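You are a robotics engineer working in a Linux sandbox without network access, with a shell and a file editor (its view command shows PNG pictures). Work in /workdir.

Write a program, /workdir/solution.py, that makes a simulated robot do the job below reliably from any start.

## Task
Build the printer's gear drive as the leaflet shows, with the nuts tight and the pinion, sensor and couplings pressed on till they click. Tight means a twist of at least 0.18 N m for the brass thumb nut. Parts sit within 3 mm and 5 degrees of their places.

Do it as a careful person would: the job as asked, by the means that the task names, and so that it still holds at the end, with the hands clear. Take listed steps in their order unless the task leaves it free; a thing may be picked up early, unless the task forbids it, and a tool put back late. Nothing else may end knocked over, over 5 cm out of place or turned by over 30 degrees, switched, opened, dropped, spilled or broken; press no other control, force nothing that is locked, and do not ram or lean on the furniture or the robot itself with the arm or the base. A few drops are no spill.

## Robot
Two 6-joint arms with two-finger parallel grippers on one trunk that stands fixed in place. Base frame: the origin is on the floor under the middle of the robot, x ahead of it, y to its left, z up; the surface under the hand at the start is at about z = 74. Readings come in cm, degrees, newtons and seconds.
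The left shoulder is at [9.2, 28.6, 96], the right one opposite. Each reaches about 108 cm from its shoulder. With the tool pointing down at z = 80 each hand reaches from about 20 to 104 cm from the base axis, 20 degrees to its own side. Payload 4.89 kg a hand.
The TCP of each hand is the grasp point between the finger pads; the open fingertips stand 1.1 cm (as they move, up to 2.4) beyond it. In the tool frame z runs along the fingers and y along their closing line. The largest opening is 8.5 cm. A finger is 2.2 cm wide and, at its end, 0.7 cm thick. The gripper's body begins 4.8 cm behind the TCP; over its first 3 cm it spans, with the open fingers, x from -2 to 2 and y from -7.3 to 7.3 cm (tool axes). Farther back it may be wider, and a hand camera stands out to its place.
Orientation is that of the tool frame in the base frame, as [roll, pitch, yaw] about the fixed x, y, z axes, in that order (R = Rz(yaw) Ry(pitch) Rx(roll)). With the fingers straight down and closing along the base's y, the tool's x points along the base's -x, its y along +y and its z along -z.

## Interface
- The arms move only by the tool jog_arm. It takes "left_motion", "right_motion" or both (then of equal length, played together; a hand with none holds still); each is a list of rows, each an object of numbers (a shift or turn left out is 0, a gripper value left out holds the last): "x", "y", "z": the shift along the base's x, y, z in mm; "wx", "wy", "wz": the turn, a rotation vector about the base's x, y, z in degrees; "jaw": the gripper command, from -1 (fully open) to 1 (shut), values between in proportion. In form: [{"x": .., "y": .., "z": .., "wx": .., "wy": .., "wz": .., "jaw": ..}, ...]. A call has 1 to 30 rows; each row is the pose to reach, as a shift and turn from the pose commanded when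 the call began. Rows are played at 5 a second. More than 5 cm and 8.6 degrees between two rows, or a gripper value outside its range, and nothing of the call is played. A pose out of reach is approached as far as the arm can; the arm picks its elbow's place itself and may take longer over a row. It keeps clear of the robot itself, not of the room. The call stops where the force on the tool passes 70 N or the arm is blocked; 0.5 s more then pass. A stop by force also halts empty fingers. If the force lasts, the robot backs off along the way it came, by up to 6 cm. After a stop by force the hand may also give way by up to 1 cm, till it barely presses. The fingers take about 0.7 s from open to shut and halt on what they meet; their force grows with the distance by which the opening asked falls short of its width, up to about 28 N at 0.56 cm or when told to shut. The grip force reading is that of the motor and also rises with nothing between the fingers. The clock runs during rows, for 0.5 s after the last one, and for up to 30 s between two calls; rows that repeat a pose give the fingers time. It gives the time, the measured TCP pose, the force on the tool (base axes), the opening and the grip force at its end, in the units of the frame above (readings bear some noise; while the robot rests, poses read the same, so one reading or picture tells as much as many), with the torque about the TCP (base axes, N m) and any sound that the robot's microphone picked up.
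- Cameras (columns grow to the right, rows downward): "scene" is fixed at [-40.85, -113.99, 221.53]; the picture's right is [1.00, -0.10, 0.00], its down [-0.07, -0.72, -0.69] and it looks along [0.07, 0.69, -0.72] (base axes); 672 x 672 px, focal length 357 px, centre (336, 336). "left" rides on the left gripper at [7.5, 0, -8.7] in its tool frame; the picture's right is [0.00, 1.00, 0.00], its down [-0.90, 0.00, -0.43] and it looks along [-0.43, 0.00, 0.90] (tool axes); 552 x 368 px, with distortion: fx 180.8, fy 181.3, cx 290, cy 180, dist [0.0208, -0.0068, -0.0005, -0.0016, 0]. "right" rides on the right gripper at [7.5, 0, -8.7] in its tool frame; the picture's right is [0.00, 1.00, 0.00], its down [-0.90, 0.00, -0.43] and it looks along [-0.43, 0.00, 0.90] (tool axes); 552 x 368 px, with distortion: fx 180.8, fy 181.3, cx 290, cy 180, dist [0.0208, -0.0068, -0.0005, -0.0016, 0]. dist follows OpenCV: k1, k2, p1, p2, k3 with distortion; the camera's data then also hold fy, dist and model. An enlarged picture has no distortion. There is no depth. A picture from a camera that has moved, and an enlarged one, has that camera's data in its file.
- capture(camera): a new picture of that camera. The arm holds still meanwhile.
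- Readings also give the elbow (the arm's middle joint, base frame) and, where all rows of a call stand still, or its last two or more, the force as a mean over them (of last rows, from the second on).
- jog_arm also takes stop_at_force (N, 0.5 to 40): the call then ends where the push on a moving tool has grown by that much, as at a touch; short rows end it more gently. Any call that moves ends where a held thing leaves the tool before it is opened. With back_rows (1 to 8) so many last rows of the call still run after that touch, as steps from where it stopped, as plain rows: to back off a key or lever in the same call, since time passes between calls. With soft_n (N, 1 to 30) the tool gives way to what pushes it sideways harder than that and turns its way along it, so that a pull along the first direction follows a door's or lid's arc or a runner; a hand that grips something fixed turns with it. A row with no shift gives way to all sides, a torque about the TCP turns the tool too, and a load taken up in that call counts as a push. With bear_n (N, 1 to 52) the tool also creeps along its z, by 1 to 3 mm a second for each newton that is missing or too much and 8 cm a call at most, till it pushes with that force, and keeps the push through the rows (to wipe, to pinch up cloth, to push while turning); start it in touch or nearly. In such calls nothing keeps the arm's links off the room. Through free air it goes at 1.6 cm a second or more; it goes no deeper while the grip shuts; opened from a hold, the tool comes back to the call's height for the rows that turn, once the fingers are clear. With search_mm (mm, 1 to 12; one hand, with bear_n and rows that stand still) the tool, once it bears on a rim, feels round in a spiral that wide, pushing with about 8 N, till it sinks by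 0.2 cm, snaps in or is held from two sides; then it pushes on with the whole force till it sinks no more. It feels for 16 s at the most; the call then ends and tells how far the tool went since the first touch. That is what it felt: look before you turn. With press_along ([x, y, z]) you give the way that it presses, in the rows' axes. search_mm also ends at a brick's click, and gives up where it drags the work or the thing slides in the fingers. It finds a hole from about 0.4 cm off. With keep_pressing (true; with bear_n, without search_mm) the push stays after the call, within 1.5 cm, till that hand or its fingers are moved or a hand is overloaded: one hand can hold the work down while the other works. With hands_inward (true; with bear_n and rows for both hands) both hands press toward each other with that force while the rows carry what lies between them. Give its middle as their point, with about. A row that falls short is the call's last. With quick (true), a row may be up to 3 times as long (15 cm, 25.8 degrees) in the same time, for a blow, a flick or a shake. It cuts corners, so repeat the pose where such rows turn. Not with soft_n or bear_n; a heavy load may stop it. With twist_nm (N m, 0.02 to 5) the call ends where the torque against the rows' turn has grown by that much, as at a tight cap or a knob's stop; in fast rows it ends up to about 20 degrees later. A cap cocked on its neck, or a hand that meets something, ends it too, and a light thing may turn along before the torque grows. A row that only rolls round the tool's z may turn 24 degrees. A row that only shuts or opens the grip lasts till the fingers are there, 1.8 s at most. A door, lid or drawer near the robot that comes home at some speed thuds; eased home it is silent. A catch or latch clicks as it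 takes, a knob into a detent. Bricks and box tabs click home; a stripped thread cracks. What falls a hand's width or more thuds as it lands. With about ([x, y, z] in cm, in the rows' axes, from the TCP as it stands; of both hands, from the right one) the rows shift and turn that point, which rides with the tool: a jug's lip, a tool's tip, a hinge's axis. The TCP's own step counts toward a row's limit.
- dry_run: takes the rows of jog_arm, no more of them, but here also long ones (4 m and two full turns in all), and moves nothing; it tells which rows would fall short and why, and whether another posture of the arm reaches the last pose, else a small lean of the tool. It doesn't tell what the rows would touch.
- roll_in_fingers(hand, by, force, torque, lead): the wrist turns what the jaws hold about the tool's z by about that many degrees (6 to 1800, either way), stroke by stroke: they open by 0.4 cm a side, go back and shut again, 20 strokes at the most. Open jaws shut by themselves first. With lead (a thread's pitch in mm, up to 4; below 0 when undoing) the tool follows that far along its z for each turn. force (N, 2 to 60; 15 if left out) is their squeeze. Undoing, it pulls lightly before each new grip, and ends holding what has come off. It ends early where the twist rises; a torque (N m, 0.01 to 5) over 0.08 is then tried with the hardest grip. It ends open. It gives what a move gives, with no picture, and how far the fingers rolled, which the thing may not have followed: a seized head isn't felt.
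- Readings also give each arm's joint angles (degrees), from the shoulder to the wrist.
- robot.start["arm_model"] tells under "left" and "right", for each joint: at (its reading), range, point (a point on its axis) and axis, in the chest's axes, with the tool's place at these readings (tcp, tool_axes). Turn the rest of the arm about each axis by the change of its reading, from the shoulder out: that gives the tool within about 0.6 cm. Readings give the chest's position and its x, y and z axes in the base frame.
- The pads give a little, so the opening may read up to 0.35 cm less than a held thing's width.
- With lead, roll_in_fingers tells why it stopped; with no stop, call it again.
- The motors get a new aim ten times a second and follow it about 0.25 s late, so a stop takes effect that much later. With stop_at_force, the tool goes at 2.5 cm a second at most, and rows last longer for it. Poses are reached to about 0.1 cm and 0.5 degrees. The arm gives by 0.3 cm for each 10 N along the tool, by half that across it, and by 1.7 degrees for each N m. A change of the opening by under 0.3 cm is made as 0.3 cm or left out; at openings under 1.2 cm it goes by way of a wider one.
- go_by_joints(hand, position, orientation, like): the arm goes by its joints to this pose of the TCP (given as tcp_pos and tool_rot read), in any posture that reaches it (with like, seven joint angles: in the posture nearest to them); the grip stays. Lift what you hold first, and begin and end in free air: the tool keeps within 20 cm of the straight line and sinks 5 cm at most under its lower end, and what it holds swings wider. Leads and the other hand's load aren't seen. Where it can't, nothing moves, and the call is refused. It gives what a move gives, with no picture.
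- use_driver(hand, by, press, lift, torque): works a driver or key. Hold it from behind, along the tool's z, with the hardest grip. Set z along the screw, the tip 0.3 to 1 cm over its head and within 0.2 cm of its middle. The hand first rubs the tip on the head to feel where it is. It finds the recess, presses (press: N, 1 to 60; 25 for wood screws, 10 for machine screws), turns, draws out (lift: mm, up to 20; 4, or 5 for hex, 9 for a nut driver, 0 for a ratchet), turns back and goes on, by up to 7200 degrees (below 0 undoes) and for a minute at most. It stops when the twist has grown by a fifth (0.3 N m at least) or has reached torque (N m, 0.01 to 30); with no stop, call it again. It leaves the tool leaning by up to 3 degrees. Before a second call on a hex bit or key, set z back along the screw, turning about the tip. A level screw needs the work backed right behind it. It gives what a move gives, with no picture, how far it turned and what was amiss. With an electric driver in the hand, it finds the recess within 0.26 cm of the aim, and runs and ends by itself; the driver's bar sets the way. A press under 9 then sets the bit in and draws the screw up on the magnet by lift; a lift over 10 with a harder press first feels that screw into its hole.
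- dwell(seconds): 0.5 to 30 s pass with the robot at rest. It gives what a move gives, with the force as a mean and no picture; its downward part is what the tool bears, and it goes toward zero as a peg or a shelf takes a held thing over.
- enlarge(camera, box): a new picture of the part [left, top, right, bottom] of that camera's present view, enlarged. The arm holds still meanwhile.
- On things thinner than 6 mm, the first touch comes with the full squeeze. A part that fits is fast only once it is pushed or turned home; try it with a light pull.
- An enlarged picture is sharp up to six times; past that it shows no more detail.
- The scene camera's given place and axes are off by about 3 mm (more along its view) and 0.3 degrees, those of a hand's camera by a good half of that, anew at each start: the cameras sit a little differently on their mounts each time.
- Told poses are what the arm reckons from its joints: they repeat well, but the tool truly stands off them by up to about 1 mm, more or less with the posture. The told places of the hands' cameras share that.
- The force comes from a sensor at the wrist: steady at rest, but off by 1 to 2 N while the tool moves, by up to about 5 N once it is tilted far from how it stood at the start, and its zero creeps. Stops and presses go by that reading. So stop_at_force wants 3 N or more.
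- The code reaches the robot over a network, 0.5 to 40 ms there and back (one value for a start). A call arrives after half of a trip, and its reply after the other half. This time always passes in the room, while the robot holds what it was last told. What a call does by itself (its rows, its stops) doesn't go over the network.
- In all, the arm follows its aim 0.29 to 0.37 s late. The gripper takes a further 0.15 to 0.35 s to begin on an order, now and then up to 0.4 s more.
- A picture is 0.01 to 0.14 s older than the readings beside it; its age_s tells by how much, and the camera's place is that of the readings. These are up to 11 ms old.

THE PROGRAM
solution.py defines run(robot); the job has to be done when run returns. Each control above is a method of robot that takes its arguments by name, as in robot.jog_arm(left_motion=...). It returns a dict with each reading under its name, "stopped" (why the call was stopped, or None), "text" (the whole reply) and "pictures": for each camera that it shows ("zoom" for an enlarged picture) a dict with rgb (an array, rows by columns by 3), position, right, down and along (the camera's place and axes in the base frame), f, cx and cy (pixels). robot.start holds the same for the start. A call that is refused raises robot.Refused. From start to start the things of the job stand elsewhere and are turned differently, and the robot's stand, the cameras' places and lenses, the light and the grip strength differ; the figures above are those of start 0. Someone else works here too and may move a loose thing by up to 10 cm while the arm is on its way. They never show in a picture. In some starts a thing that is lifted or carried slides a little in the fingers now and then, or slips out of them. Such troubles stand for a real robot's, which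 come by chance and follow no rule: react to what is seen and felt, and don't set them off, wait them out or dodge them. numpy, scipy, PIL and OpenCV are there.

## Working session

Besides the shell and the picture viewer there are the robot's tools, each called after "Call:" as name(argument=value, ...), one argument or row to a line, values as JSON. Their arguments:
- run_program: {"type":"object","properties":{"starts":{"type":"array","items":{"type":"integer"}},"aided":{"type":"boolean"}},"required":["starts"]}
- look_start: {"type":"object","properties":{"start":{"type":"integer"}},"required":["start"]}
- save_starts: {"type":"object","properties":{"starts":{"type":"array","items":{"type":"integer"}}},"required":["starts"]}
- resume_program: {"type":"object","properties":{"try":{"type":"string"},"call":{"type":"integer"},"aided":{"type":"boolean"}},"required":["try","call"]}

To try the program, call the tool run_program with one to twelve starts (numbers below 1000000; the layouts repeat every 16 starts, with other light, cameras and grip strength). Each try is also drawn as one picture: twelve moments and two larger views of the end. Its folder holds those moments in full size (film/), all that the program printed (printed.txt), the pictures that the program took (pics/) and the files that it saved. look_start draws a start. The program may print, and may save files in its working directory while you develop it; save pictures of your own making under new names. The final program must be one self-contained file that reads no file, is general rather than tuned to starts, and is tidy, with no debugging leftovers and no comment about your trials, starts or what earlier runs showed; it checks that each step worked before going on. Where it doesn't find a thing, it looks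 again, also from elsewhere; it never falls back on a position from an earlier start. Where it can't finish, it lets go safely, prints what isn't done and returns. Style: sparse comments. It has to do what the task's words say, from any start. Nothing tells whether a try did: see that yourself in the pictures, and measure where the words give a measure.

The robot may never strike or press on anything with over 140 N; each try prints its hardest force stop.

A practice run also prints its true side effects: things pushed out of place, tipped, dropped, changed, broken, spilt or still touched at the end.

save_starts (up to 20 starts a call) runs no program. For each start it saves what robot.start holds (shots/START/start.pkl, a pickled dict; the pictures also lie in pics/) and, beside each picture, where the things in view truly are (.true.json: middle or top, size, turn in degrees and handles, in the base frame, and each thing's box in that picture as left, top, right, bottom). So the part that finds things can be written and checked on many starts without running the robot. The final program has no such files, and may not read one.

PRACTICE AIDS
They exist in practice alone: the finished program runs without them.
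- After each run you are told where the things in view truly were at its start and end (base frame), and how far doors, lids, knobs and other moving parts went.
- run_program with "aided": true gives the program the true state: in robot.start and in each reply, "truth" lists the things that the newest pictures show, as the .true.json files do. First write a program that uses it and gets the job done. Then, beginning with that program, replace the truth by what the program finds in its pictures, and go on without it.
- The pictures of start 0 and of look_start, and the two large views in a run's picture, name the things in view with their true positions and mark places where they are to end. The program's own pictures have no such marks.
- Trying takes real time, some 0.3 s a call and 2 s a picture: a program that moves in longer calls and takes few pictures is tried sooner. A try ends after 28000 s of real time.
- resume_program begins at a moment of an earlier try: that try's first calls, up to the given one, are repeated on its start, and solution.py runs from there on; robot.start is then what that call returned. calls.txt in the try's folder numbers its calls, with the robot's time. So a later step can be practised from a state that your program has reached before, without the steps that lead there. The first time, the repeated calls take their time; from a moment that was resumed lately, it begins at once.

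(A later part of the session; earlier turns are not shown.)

View /workdir/tmp/m0.png

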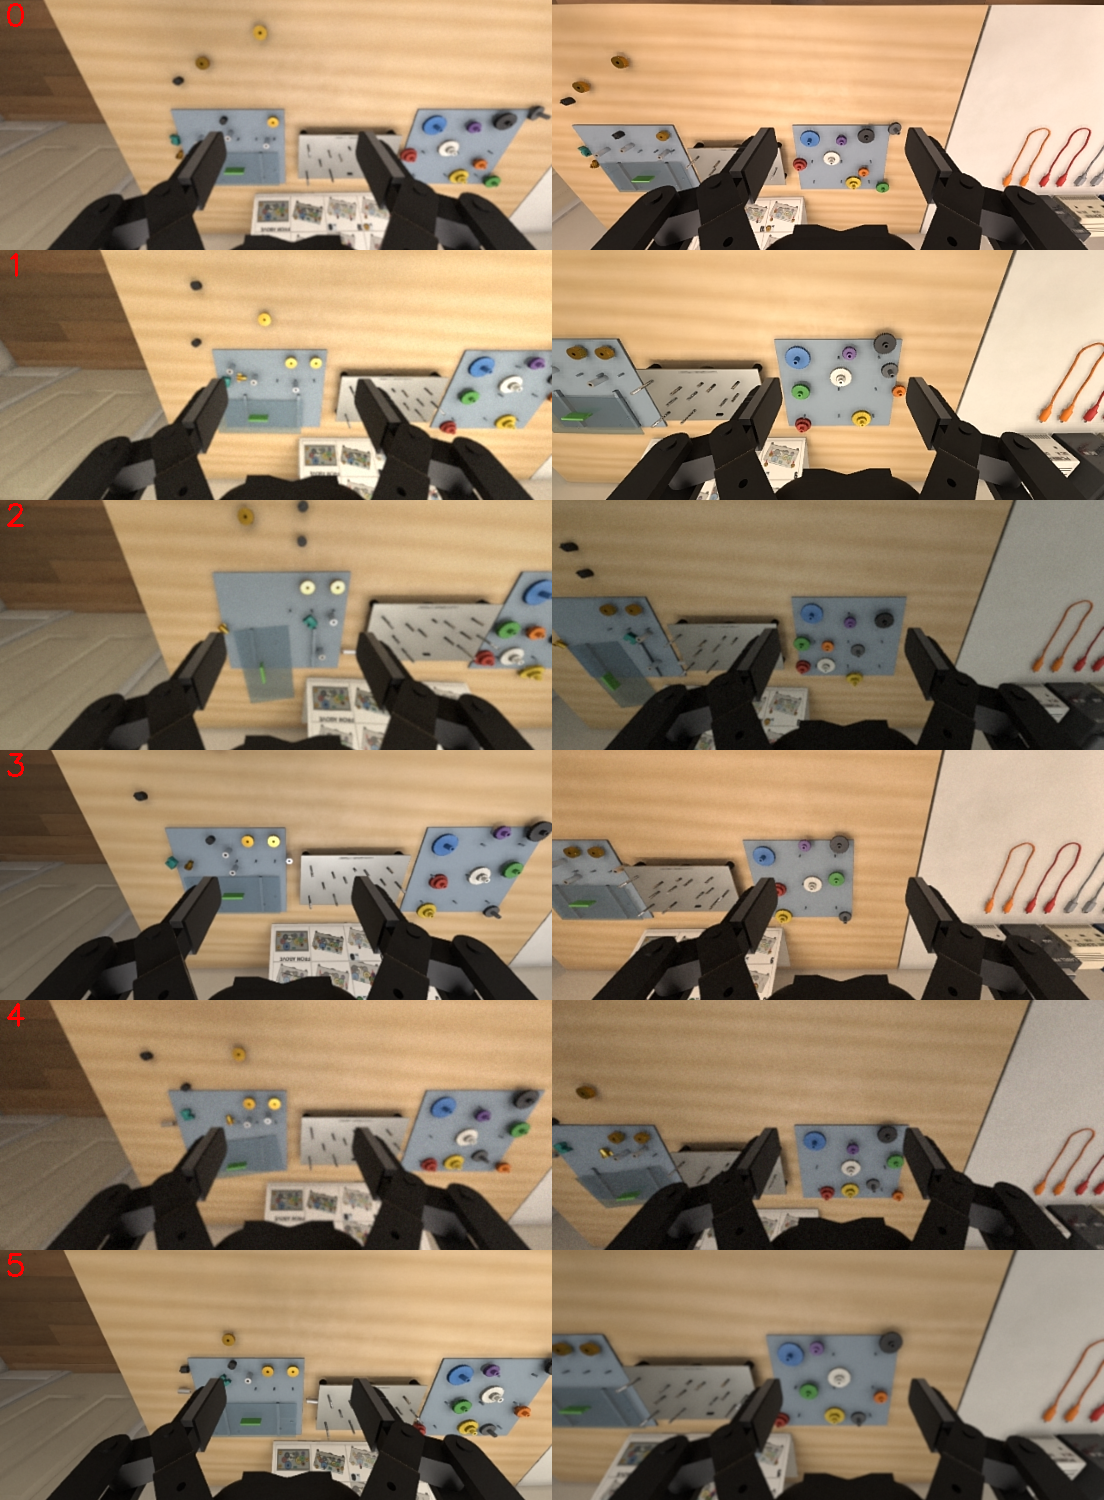

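```bash
cd /workdir; cat > solution.py <<'EOF'
import numpy as np, cv2, pickle
from scipy.spatial.transform import Rotation as Ro

DOWN = np.diag([-1.0, 1.0, -1.0])

class Arm:
    def __init__(s, robot, side):
        s.r, s.side = robot, side
        s.p = np.array(robot.start[side + "_tcp_pos"], float)
        s.R = Ro.from_euler("xyz", robot.start[side + "_tool_rot"], degrees=True).as_matrix()
    def go(s, p, R=None, **kw):
        p = np.array(p, float); R = s.R if R is None else R
        w = Ro.from_matrix(R @ s.R.T).as_rotvec(degrees=True); d = (p - s.p) * 10
        n = int(max(1, np.ceil(np.linalg.norm(d) / 40), np.ceil(np.linalg.norm(w) / 8)))
        rows = [dict(zip(("x", "y", "z", "wx", "wy", "wz"), map(float, np.r_[d, w] * (i + 1) / n))) for i in range(n)]
        o = s.r.jog_arm(**{s.side + "_motion": rows}, **kw)
        s.p, s.R = p, R
        print(o["text"]); print(list(o["pictures"]))
        return o

def pitch(a):
    return Ro.from_euler("y", -a, degrees=True).as_matrix() @ DOWN

def run(robot):
    L, Rr = Arm(robot, "left"), Arm(robot, "right")
    Rr.go([60, -30, 104])
    L.go([82, 12, 108], pitch(45))
    o = robot.capture(camera="left"); print(o["text"])
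    for box in ([140, 0, 440, 200], [190,40,290,140],[290,40,390,140]):
        o = robot.enlarge(camera="left", box=box)
        print(o["text"]); print({k: (v.shape if k == "rgb" else v) for k, v in o["pictures"]["zoom"].items()})
EOF
```

```text
(no output)
```

Call:
run_program(
  starts=[0],
)

```text
start 0: the program ran to its end; ended at 6 s after 6 calls; force stops 0; side effects: none; picture: runs/003_start0/film.png
truly, at the start (base frame, cm): main gear middle [80.0, 35.3, 75.9], turned 99.0 degrees; bridge gear middle [71.4, 44.9, 75.9], turned -163.0 degrees; step gear middle [82.3, 25.7, 75.9], turned 82.0 degrees; drum gear middle [73.0, 29.4, 75.9], turned -90.0 degrees; idler gear middle [69.8, 53.0, 75.6], turned 83.0 degrees; reduction gear middle [90.1, 42.0, 75.9], turned -93.0 degrees; relay gear middle [91.3, 51.3, 75.9], turned 54.0 degrees; fuser gear middle [84.7, 44.9, 75.9], turned 8.0 degrees; clutch gear middle [73.0, 38.2, 75.9], turned -90.0 degrees; gear cover middle [87.4, -20.8, 76.5], turned -90.0 degrees; spacer sleeve middle [76.7, -28.4, 76.0], turned 38.0 degrees; spacer sleeve middle [77.5, -11.8, 76.0], turned 71.0 degrees; spacer sleeve middle [75.2, -20.8, 76.0], turned -127.0 degrees; brass thumb nut middle [71.6, -10.0, 75.3], turned -90.0 degrees; brass thumb nut middle [51.7, -11.7, 74.7], turned 169.0 degrees; brass thumb nut middle [57.7, -24.2, 74.7], turned 70.0 degrees
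truly, at the end (base frame, cm): main gear middle [80.0, 35.3, 75.9], turned 99.0 degrees; bridge gear middle [71.4, 44.9, 75.9], turned -163.0 degrees; step gear middle [82.3, 25.7, 75.9], turned 82.0 degrees; drum gear middle [73.0, 29.4, 75.9], turned -90.0 degrees; reduction gear middle [90.1, 42.0, 75.9], turned -93.0 degrees; relay gear middle [91.3, 51.3, 75.9], turned 54.0 degrees; fuser gear middle [84.7, 44.9, 75.9], turned 8.0 degrees; clutch gear middle [73.0, 38.2, 75.9], turned -90.0 degrees; gear cover middle [87.4, -20.8, 76.5], turned -90.0 degrees; spacer sleeve middle [76.7, -28.4, 76.0], turned 38.0 degrees; spacer sleeve middle [77.5, -11.8, 76.0], turned 71.0 degrees; spacer sleeve middle [75.2, -20.8, 76.0], turned -127.0 degrees; brass thumb nut middle [71.6, -10.0, 75.3], turned -90.0 degrees; brass thumb nut middle [51.7, -11.7, 74.7], turned 169.0 degrees; brass thumb nut middle [57.7, -24.2, 74.7], turned 70.0 degrees; drive coupling middle [71.4, -21.9, 75.3], turned 105.0 degrees
time_s: 2.1
left_tcp_pos: [48.82, 38.25, 107.73]
left_tool_rot: [180.0, 0.0, 180.0]
left_force: [0.0, 0.0, 0.2]
left_torque: [0.0, 0.0, 0.0]
left_width: 8.53
left_grip_force: 0.1
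left_joint angles: [-13.2, -10.8, 0.0, 109.3, 98.6, 90.0, -13.2]
left_elbow: [-1.59, 39.52, 137.8]
right_tcp_pos: [59.96, -30.07, 104.02]
right_tool_rot: [179.8, 0.0, -180.0]
right_force: [-0.8, -0.7, -1.0]
right_torque: [0.08, -0.11, 0.0]
right_width: 8.53
right_grip_force: 0.1
right_joint angles: [-1.6, 7.7, 0.0, 97.0, 104.7, 89.8, -1.7]
right_elbow: [11.72, -41.49, 138.11]
right joints allow a turn about the tool's z of: [170.0, -170.0]
chest position: [0.0, -0.0, 95.99]
chest axes: [[1.0, 0.0, 0.0001], [0.0, 1.0, 0.0], [-0.0001, 0.0, 1.0]]
[]
time_s: 5.8
left_tcp_pos: [81.98, 12.11, 108.04]
left_tool_rot: [179.8, 44.9, 179.7]
left_force: [-1.0, 0.6, 3.3]
left_torque: [-0.03, 0.23, 0.0]
left_width: 8.53
left_grip_force: 0.1
left_joint angles: [15.2, 29.8, 0.0, 82.2, 155.9, 100.6, 10.6]
left_elbow: [26.21, 35.82, 132.9]
right_tcp_pos: [59.98, -30.02, 104.01]
right_tool_rot: [-180.0, 0.0, 180.0]
right_force: [-0.9, -0.8, -0.3]
right_torque: [0.13, -0.13, 0.0]
right_width: 8.53
right_grip_force: 0.1
right_joint angles: [-1.5, 7.7, 0.0, 96.9, 104.7, 90.0, -1.5]
right_elbow: [11.7, -41.4, 138.1]
left joints allow a turn about the tool's z of: [180.0, -160.0]
chest position: [0.01, -0.0, 95.99]
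chest axes: [[1.0, 0.0, 0.0], [0.0, 1.0, 0.0], [0.0, 0.0, 1.0]]
[]
taken
1.86 times; it has an f, cx and cy of its own
{'position': array([ 70.62,  12.12, 108.89]), 'right': array([0.0035, 1.    , 0.0011]), 'down': array([ 0.3351, -0.0023,  0.9422]), 'along': array([ 0.9422, -0.0029, -0.3351]), 'f': 336.3, 'cx': 274.8, 'cy': 332.0, 'age_s': 0.026, 'rgb': (372, 552, 3)}
3.78 times; it has an f, cx and cy of its own
{'position': array([ 70.62,  12.12, 108.89]), 'right': array([0.0035, 1.    , 0.0011]), 'down': array([ 0.3351, -0.0023,  0.9422]), 'along': array([ 0.9422, -0.0029, -0.3351]), 'f': 682.7, 'cx': 462.7, 'cy': 521.3, 'age_s': 0.022, 'rgb': (372, 552, 3)}
3.78 times; it has an f, cx and cy of its own
{'position': array([ 70.62,  12.12, 108.89]), 'right': array([0.0034, 1.    , 0.0011]), 'down': array([ 0.3351, -0.0022,  0.9422]), 'along': array([ 0.9422, -0.0029, -0.3351]), 'f': 683.9, 'cx': 87.5, 'cy': 522.2, 'age_s': 0.039, 'rgb': (372, 552, 3)}
```

```bash
cd /workdir; ls runs/003_start0 runs/003_start0/*; cat runs/003_start0/calls.txt
```

```text
runs/003_start0/calls.txt
runs/003_start0/film.png
runs/003_start0/printed.txt
runs/003_start0/solution.py

runs/003_start0:
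calls.txt
film
film.png
pics
printed.txt
solution.py

runs/003_start0/film:
00_0s.png
01_0s.png
02_0s.png
03_6s.png
04_6s.png
05_6s.png
06_6s.png
07_6s.png
08_6s.png
09_6s.png
10_6s.png
11_6s.png

runs/003_start0/pics:
000_left.json
000_left.png
000_right.json
000_right.png
000_scene.json
000_scene.png
004_left.json
004_left.png
005_zoom.json
005_zoom.png
006_zoom.json
006_zoom.png
007_zoom.json
007_zoom.png
1 2.1 s jog_arm
2 5.8 s jog_arm
3 5.9 s capture
4 5.9 s enlarge
5 5.9 s enlarge
6 6.0 s enlarge
```

View /workdir/runs/003_start0/film.png

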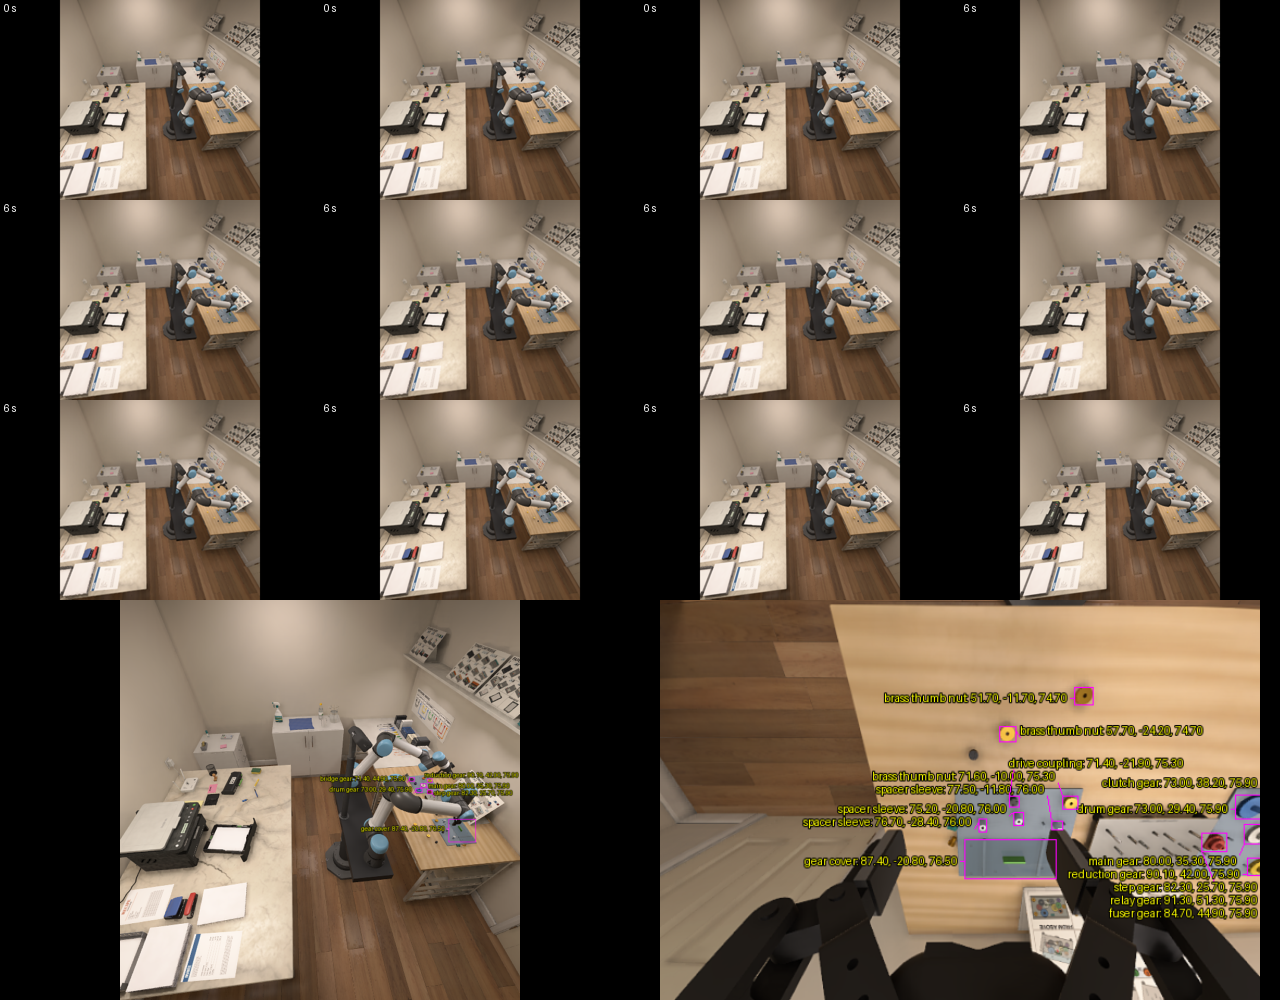

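```bash
cd /workdir; python3 -c "
import cv2,numpy as np
ims=[cv2.resize(cv2.imread('runs/003_start0/pics/'+n+'.png'),(552,372))[::-1,::-1] for n in ['004_left','005_zoom','007_zoom','006_zoom']]
cv2.imwrite('tmp/a.png',np.vstack([np.hstack(ims[:2]),np.hstack(ims[2:])]))"
```

```text
(no output)
```

View /workdir/tmp/a.png

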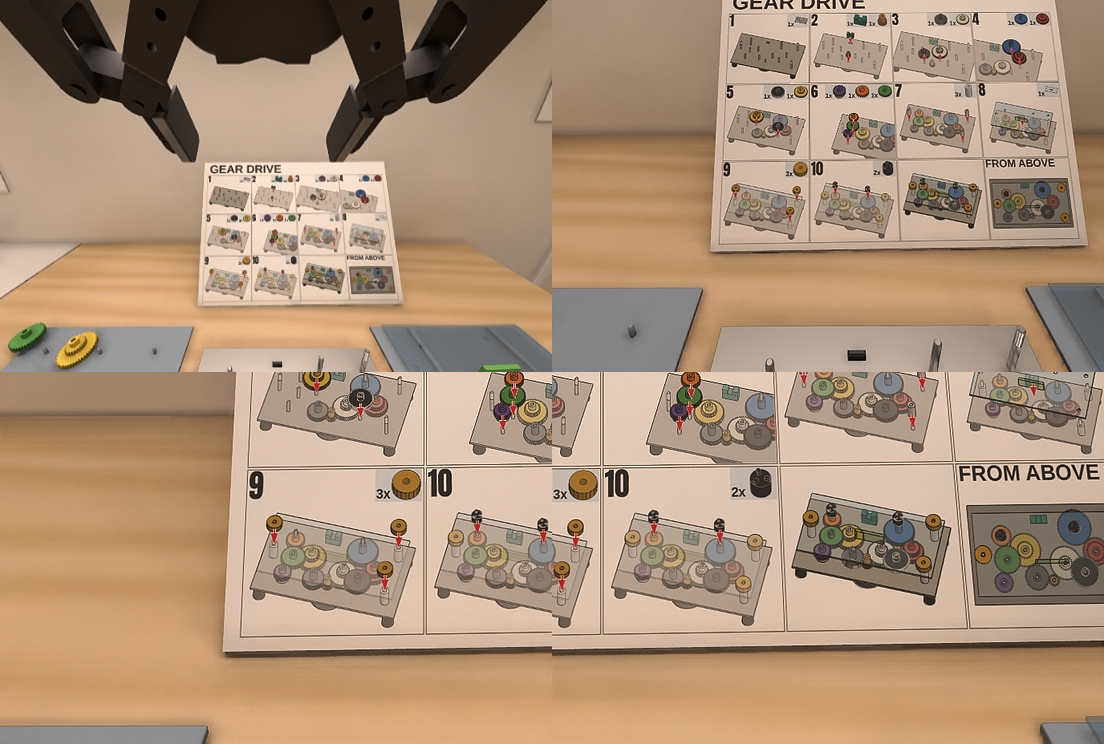

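```bash
cd /workdir; python3 - <<'EOF'
src=open('solution.py').read()
src=src[:src.index('def run(')].replace('print(o["text"]); print(list(o["pictures"]))','print(o["stopped"], o[s.side+"_tcp_pos"], o[s.side+"_tool_rot"])')
open('tmp/base.py','w').write(src)
open('solution.py','w').write(src+'''
def save(n, p):
    pickle.dump(p, open(n + ".pkl", "wb"))

def tiles(robot, cam, name, box, nx, ny):
    save(name, robot.capture(camera=cam)["pictures"][cam])
    xs = np.linspace(box[0], box[2], nx + 1); ys = np.linspace(box[1], box[3], ny + 1)
    for j in range(ny):
        for i in range(nx):
            save(f"{name}_{j}{i}", robot.enlarge(camera=cam, box=[int(xs[i]), int(ys[j]), int(xs[i + 1]), int(ys[j + 1])])["pictures"]["zoom"])

def run(robot):
    L, Rr = Arm(robot, "left"), Arm(robot, "right")
    Rr.go([60, -30, 104])
    L.go([82, 8, 108], pitch(45))
    L.go([99, 7, 108], pitch(25))
    tiles(robot, "left", "leaf", (110, 0, 470, 210), 4, 3)
    L.go([88, 8, 95], pitch(0))
    tiles(robot, "left", "plate", (150, 40, 430, 210), 2, 2)
    L.go([88, 38, 95], pitch(0))
    tiles(robot, "left", "gears", (150, 20, 430, 210), 2, 2)
    Rr.go([88, -22, 95], pitch(0))
    tiles(robot, "right", "small", (150, 20, 430, 210), 2, 2)
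''')
EOF
```

```text
(no output)
```

Call:
run_program(
  starts=[0],
)

```text
start 0: the program ran to its end; ended at 16 s after 34 calls; force stops 0; side effects: none; picture: runs/004_start0/film.png
truly, at the start (base frame, cm): main gear middle [80.0, 35.3, 75.9], turned 99.0 degrees; bridge gear middle [71.4, 44.9, 75.9], turned -163.0 degrees; step gear middle [82.3, 25.7, 75.9], turned 82.0 degrees; drum gear middle [73.0, 29.4, 75.9], turned -90.0 degrees; idler gear middle [69.8, 53.0, 75.6], turned 83.0 degrees; reduction gear middle [90.1, 42.0, 75.9], turned -93.0 degrees; relay gear middle [91.3, 51.3, 75.9], turned 54.0 degrees; fuser gear middle [84.7, 44.9, 75.9], turned 8.0 degrees; clutch gear middle [73.0, 38.2, 75.9], turned -90.0 degrees; gear cover middle [87.4, -20.8, 76.5], turned -90.0 degrees; spacer sleeve middle [76.7, -28.4, 76.0], turned 38.0 degrees; spacer sleeve middle [77.5, -11.8, 76.0], turned 71.0 degrees; spacer sleeve middle [75.2, -20.8, 76.0], turned -127.0 degrees; brass thumb nut middle [71.6, -10.0, 75.3], turned -90.0 degrees; brass thumb nut middle [51.7, -11.7, 74.7], turned 169.0 degrees; brass thumb nut middle [57.7, -24.2, 74.7], turned 70.0 degrees
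truly, at the end (base frame, cm): main gear middle [80.0, 35.3, 75.9], turned 99.0 degrees; bridge gear middle [71.4, 44.9, 75.9], turned -163.0 degrees; step gear middle [82.3, 25.7, 75.9], turned 82.0 degrees; drum gear middle [73.0, 29.4, 75.9], turned -90.0 degrees; idler gear middle [69.8, 53.0, 75.6], turned 83.0 degrees; reduction gear middle [90.1, 42.0, 75.9], turned -93.0 degrees; relay gear middle [91.3, 51.3, 75.9], turned 54.0 degrees; fuser gear middle [84.7, 44.9, 75.9], turned 8.0 degrees; clutch gear middle [73.0, 38.2, 75.9], turned -90.0 degrees; gear cover middle [87.4, -20.8, 76.5], turned -90.0 degrees; spacer sleeve middle [76.7, -28.4, 76.0], turned 38.0 degrees; spacer sleeve middle [77.5, -11.8, 76.0], turned 71.0 degrees; spacer sleeve middle [75.2, -20.8, 76.0], turned -127.0 degrees; brass thumb nut middle [71.6, -10.0, 75.3], turned -90.0 degrees; drive coupling middle [71.4, -21.9, 75.3], turned 105.0 degrees; motor pinion middle [82.4, -35.3, 74.7], turned -138.0 degrees
None [59.96, -30.07, 104.02] [179.8, 0.0, -180.0]
None [81.98, 8.12, 108.0] [-179.7, 44.9, -179.8]
None [96.52, 7.24, 107.94] [-179.9, 28.1, -180.0]
None [85.5, 8.25, 95.04] [-179.8, 3.1, -180.0]
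None [85.48, 38.32, 94.98] [-179.7, 3.1, -180.0]
None [87.91, -21.98, 94.99] [-179.9, -0.1, 180.0]
```

```bash
cd /workdir; ls runs/004_start0 runs/004_start0/*/ | head -120 | tr '\n' ' '; cat > tmp/mont.py <<'EOF'
import cv2,numpy as np,pickle,glob,sys
def mont(d,name,nx,ny,out):
    rows=[]
    for j in range(ny):
        rows.append(np.hstack([pickle.load(open(glob.glob(f'{d}/**/{name}_{j}{i}.pkl',recursive=True)[0],'rb'))['rgb'][:368,:552] for i in range(nx)]))
    cv2.imwrite(out,np.vstack(rows)[::-1,::-1,::-1])
EOF
cd tmp; python3 -c "
from mont import *
d='../runs/004_start0'
mont(d,'leaf',4,3,'leaf.png');mont(d,'plate',2,2,'plate.png');mont(d,'gears',2,2,'gears.png');mont(d,'small',2,2,'small.png')"
```

```text
runs/004_start0: calls.txt film film.png gears.pkl gears_00.pkl gears_01.pkl gears_10.pkl gears_11.pkl leaf.pkl leaf_00.pkl leaf_01.pkl leaf_02.pkl leaf_03.pkl leaf_10.pkl leaf_11.pkl leaf_12.pkl leaf_13.pkl leaf_20.pkl leaf_21.pkl leaf_22.pkl leaf_23.pkl pics plate.pkl plate_00.pkl plate_01.pkl plate_10.pkl plate_11.pkl printed.txt small.pkl small_00.pkl small_01.pkl small_10.pkl small_11.pkl solution.py  runs/004_start0/film/: 00_0s.png 01_0s.png 02_6s.png 03_6s.png 04_6s.png 05_11s.png 06_11s.png 07_16s.png 08_16s.png 09_16s.png 10_16s.png 11_16s.png  runs/004_start0/pics/: 000_left.json 000_left.png 000_right.json 000_right.png 000_scene.json 000_scene.png 005_left.json 005_left.png 006_zoom.json 006_zoom.png 007_zoom.json 007_zoom.png 008_zoom.json 008_zoom.png 009_zoom.json 009_zoom.png 010_zoom.json 010_zoom.png 011_zoom.json 011_zoom.png 012_zoom.json 012_zoom.png 013_zoom.json 013_zoom.png 014_zoom.json 014_zoom.png 015_zoom.json 015_zoom.png 016_zoom.json 016_zoom.png 017_zoom.json 017_zoom.png 020_left.json 020_left.png 021_zoom.json 021_zoom.png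 022_zoom.json 022_zoom.png 023_zoom.json 023_zoom.png 024_zoom.json 024_zoom.png 026_left.json 026_left.png 027_zoom.json 027_zoom.png 028_zoom.json 028_zoom.png 029_zoom.json 029_zoom.png 030_zoom.json 030_zoom.png 032_right.json 032_right.png 034_zoom.json 034_zoom.png 035_zoom.json 035_zoom.png 036_zoom.json 036_zoom.png 037_zoom.json 037_zoom.png 
```

View /workdir/tmp/leaf.png

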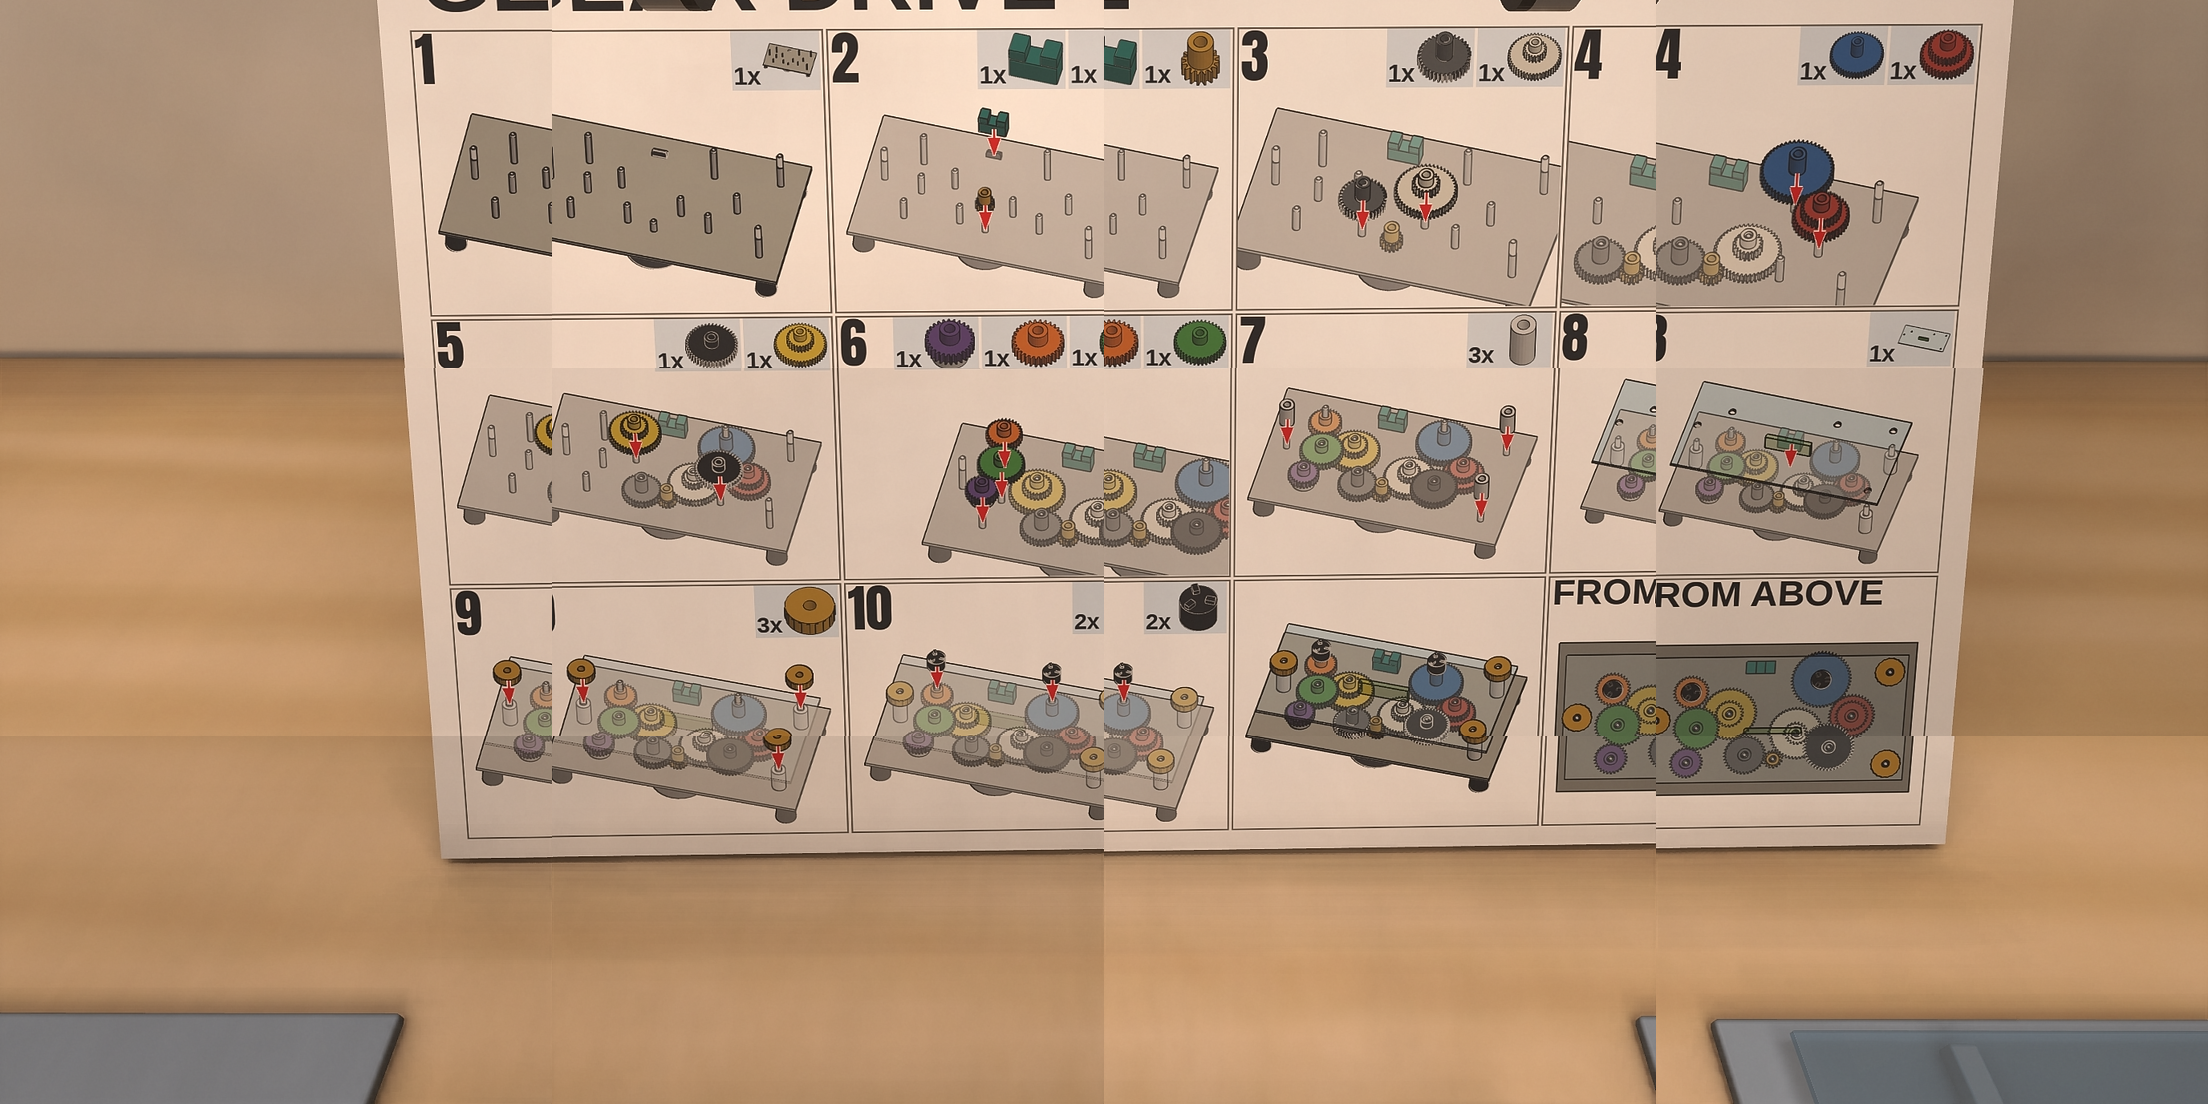

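View /workdir/tmp/plate.png

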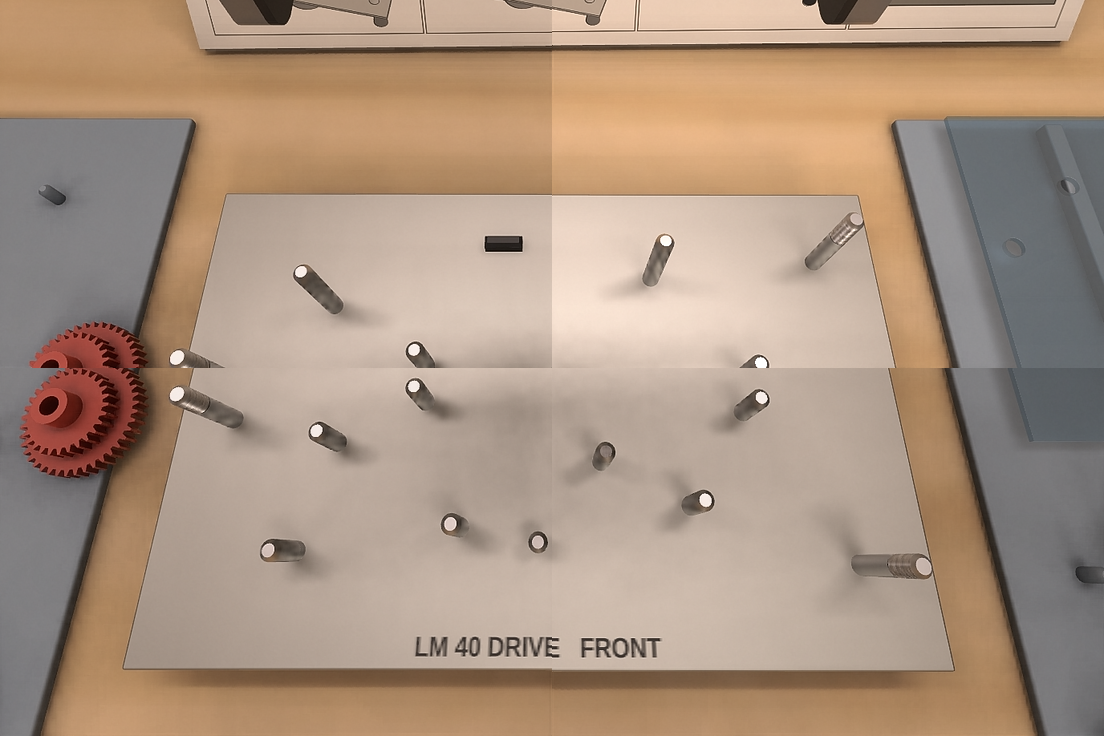

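View /workdir/tmp/gears.png

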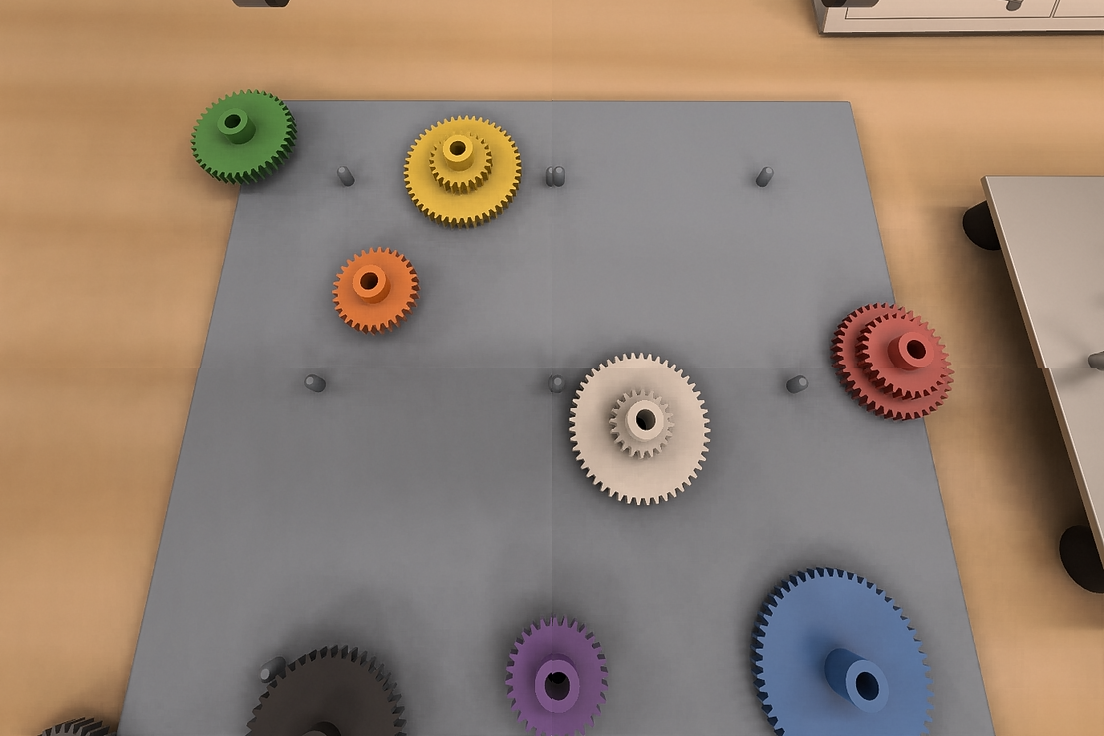

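View /workdir/tmp/small.png

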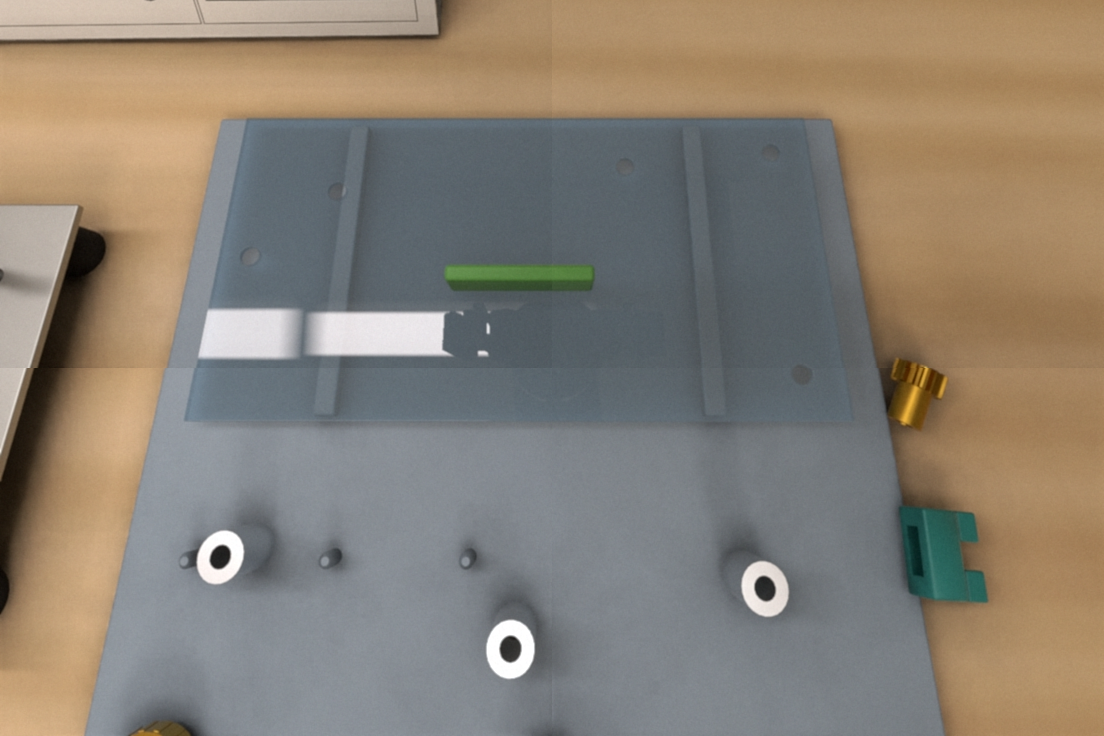

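```bash
cd /workdir; cp tmp/base.py solution.py; sed -i 's/print(o\["stopped"\].*$/pass/' solution.py; cat >> solution.py <<'EOF'
import time
def run(robot):
    L, Rr = Arm(robot, "left"), Arm(robot, "right")
    out = {}; truth = {}
    def note(o):
        t = o.get("truth") or []
        if isinstance(t, dict): t = t.get("things", t)
        for x in t:
            truth[(x["name"], tuple(x["centre"]))] = x
    def view(arm, name, p, boxes):
        arm.go(p, DOWN)
        o = robot.dwell(seconds=0.5)
        o = robot.capture(camera=arm.side); note(o)
        v = dict(full=o["pictures"][arm.side], tcp=o.get(arm.side + "_tcp_pos"), zoom=[])
        for b in boxes:
            o = robot.enlarge(camera=arm.side, box=b); note(o)
            v["zoom"].append(o["pictures"]["zoom"])
        out[name] = v
    quad = [[130, 0, 298, 112], [282, 0, 450, 112], [130, 100, 298, 212], [282, 100, 450, 212]]
    Rr.go([60, -35, 104])
    view(L, "L0", [86, 38, 100], quad)
    view(L, "L1", [86, 20, 100], quad)
    view(L, "P", [86, 2, 92], quad)
    L.go([60, 35, 104])
    view(Rr, "R0", [86, -18, 100], quad)
    view(Rr, "R1", [84, -36, 100], quad)
    view(Rr, "R2", [66, -28, 100], quad)
    pickle.dump((out, list(truth.values())), open("survey.pkl", "wb"))
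EOF
```

```text
(no output)
```

Call:
run_program(
  starts=[0],
  aided=true,
)

```text
start 0: the program ran to its end; ended at 28 s after 44 calls; force stops 0; side effects: none; picture: runs/005_start0/film.png
truly, at the start (base frame, cm): main gear middle [80.0, 35.3, 75.9], turned 99.0 degrees; bridge gear middle [71.4, 44.9, 75.9], turned -163.0 degrees; step gear middle [82.3, 25.7, 75.9], turned 82.0 degrees; drum gear middle [73.0, 29.4, 75.9], turned -90.0 degrees; idler gear middle [69.8, 53.0, 75.6], turned 83.0 degrees; reduction gear middle [90.1, 42.0, 75.9], turned -93.0 degrees; relay gear middle [91.3, 51.3, 75.9], turned 54.0 degrees; fuser gear middle [84.7, 44.9, 75.9], turned 8.0 degrees; clutch gear middle [73.0, 38.2, 75.9], turned -90.0 degrees; gear cover middle [87.4, -20.8, 76.5], turned -90.0 degrees; spacer sleeve middle [76.7, -28.4, 76.0], turned 38.0 degrees; spacer sleeve middle [77.5, -11.8, 76.0], turned 71.0 degrees; spacer sleeve middle [75.2, -20.8, 76.0], turned -127.0 degrees; brass thumb nut middle [71.6, -10.0, 75.3], turned -90.0 degrees; brass thumb nut middle [51.7, -11.7, 74.7], turned 169.0 degrees; brass thumb nut middle [57.7, -24.2, 74.7], turned 70.0 degrees
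truly, at the end (base frame, cm): main gear middle [80.0, 35.3, 75.9], turned 99.0 degrees; step gear middle [82.3, 25.7, 75.9], turned 82.0 degrees; drum gear middle [73.0, 29.4, 75.9], turned -90.0 degrees; reduction gear middle [90.1, 42.0, 75.9], turned -93.0 degrees; gear cover middle [87.4, -20.8, 76.5], turned -90.0 degrees; spacer sleeve middle [76.7, -28.4, 76.0], turned 38.0 degrees; spacer sleeve middle [77.5, -11.8, 76.0], turned 71.0 degrees; spacer sleeve middle [75.2, -20.8, 76.0], turned -127.0 degrees; brass thumb nut middle [71.6, -10.0, 75.3], turned -90.0 degrees; brass thumb nut middle [51.7, -11.7, 74.7], turned 169.0 degrees; brass thumb nut middle [57.7, -24.2, 74.7], turned 70.0 degrees; drive coupling middle [71.4, -21.9, 75.3], turned 105.0 degrees; drive coupling middle [61.7, -30.3, 74.7], turned 27.0 degrees; motor pinion middle [82.4, -35.3, 74.7], turned -138.0 degrees; speed sensor middle [77.4, -35.1, 75.0], turned -5.0 degrees; spacer board middle [81.4, -20.8, 74.9], turned -90.0 degrees
```

```bash
cd /workdir; python3 -c "
import pickle,glob
o,t=pickle.load(open(sorted(glob.glob('runs/*/survey.pkl'))[-1],'rb'))
for x in t: print(x)
print(o['L0']['tcp'])"
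```

```text
{'name': 'main gear', 'centre': [80.0, 35.3, 75.9], 'size': [4.7, 4.7, 2.7], 'yaw': 99.0, 'tilt': 0, 'foot_top_z': [74.6, 77.3]}
{'name': 'bridge gear', 'centre': [71.4, 44.9, 75.9], 'size': [4.3, 4.3, 2.7], 'yaw': -163.0, 'tilt': 0, 'foot_top_z': [74.6, 77.3]}
{'name': 'step gear', 'centre': [82.3, 25.7, 75.9], 'size': [3.9, 3.9, 2.7], 'yaw': 82.0, 'tilt': 0, 'foot_top_z': [74.6, 77.3]}
{'name': 'drum gear', 'centre': [73.0, 29.4, 75.9], 'size': [5.1, 5.1, 2.7], 'yaw': -90.0, 'tilt': 0, 'foot_top_z': [74.6, 77.3]}
{'name': 'idler gear', 'centre': [69.8, 53.0, 75.6], 'size': [3.5, 3.5, 2.7], 'yaw': 83.0, 'tilt': 13, 'foot_top_z': [73.9, 77.4]}
{'name': 'reduction gear', 'centre': [90.1, 42.0, 75.9], 'size': [4.7, 4.7, 2.7], 'yaw': -93.0, 'tilt': 0, 'foot_top_z': [74.6, 77.3]}
{'name': 'relay gear', 'centre': [91.3, 51.3, 75.9], 'size': [3.9, 3.9, 2.7], 'yaw': 54.0, 'tilt': 0, 'foot_top_z': [74.6, 77.3]}
{'name': 'fuser gear', 'centre': [84.7, 44.9, 75.9], 'size': [2.9, 2.9, 2.7], 'yaw': 8.0, 'tilt': 0, 'foot_top_z': [74.6, 77.3]}
{'name': 'clutch gear', 'centre': [73.0, 38.2, 75.9], 'size': [2.7, 2.7, 2.7], 'yaw': -90.0, 'tilt': 0, 'foot_top_z': [74.6, 77.3]}
{'name': 'gear cover', 'centre': [87.4, -20.8, 76.5], 'size': [23.6, 12.0, 2.3], 'yaw': -90.0, 'tilt': 0, 'foot_top_z': [75.4, 77.7], 'handles': [[86.3, -20.8, 76.9]]}
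{'name': 'spacer sleeve', 'centre': [76.7, -28.4, 76.0], 'size': [1.4, 1.4, 2.8], 'yaw': 38.0, 'tilt': 0, 'foot_top_z': [74.6, 77.4]}
{'name': 'spacer sleeve', 'centre': [77.5, -11.8, 76.0], 'size': [1.4, 1.4, 2.8], 'yaw': 71.0, 'tilt': 0, 'foot_top_z': [74.6, 77.4]}
{'name': 'spacer sleeve', 'centre': [75.2, -20.8, 76.0], 'size': [1.4, 1.4, 2.8], 'yaw': -127.0, 'tilt': 0, 'foot_top_z': [74.6, 77.4]}
{'name': 'brass thumb nut', 'centre': [71.6, -10.0, 75.3], 'size': [2.6, 2.6, 1.5], 'yaw': -90.0, 'tilt': 0, 'foot_top_z': [74.6, 76.1]}
{'name': 'brass thumb nut', 'centre': [51.7, -11.7, 74.7], 'size': [2.6, 2.6, 1.5], 'yaw': 169.0, 'tilt': 0, 'foot_top_z': [74.0, 75.5]}
{'name': 'brass thumb nut', 'centre': [57.7, -24.2, 74.7], 'size': [2.6, 2.6, 1.5], 'yaw': 70.0, 'tilt': 0, 'foot_top_z': [74.0, 75.5]}
{'name': 'drive coupling', 'centre': [71.4, -21.9, 75.3], 'size': [1.8, 1.8, 1.4], 'yaw': 105.0, 'tilt': 0, 'foot_top_z': [74.6, 76.0]}
{'name': 'motor pinion', 'centre': [82.4, -35.3, 74.7], 'size': [1.5, 1.5, 2.2], 'yaw': -138.0, 'tilt': 97, 'foot_top_z': [73.6, 75.8]}
{'name': 'speed sensor', 'centre': [77.4, -35.1, 75.0], 'size': [2.6, 1.2, 2.2], 'yaw': -5.0, 'tilt': 109, 'foot_top_z': [74.0, 75.9]}
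{'name': 'spacer board', 'centre': [81.4, -20.8, 74.9], 'size': [27.0, 25.0, 1.8], 'yaw': -90.0, 'tilt': 0, 'foot_top_z': [74.0, 75.8]}
{'name': 'gear drive leaflet', 'centre': [107.6, 4.4, 87.3], 'size': [42.0, 19.3, 26.5], 'yaw': -89.0, 'tilt': 0, 'foot_top_z': [74.0, 100.5]}
{'name': 'drive frame', 'centre': [81.9, 8.7, 77.7], 'size': [25.0, 14.4, 7.4], 'yaw': -90.0, 'tilt': 0, 'foot_top_z': [74.0, 81.4]}
{'name': 'gear board', 'centre': [81.4, 38.2, 74.9], 'size': [27.0, 25.0, 1.8], 'yaw': -90.0, 'tilt': 0, 'foot_top_z': [74.0, 75.8]}
{'name': 'drive coupling', 'centre': [61.7, -30.3, 74.7], 'size': [1.8, 1.8, 1.4], 'yaw': 27.0, 'tilt': 0, 'foot_top_z': [74.0, 75.4]}
None
```

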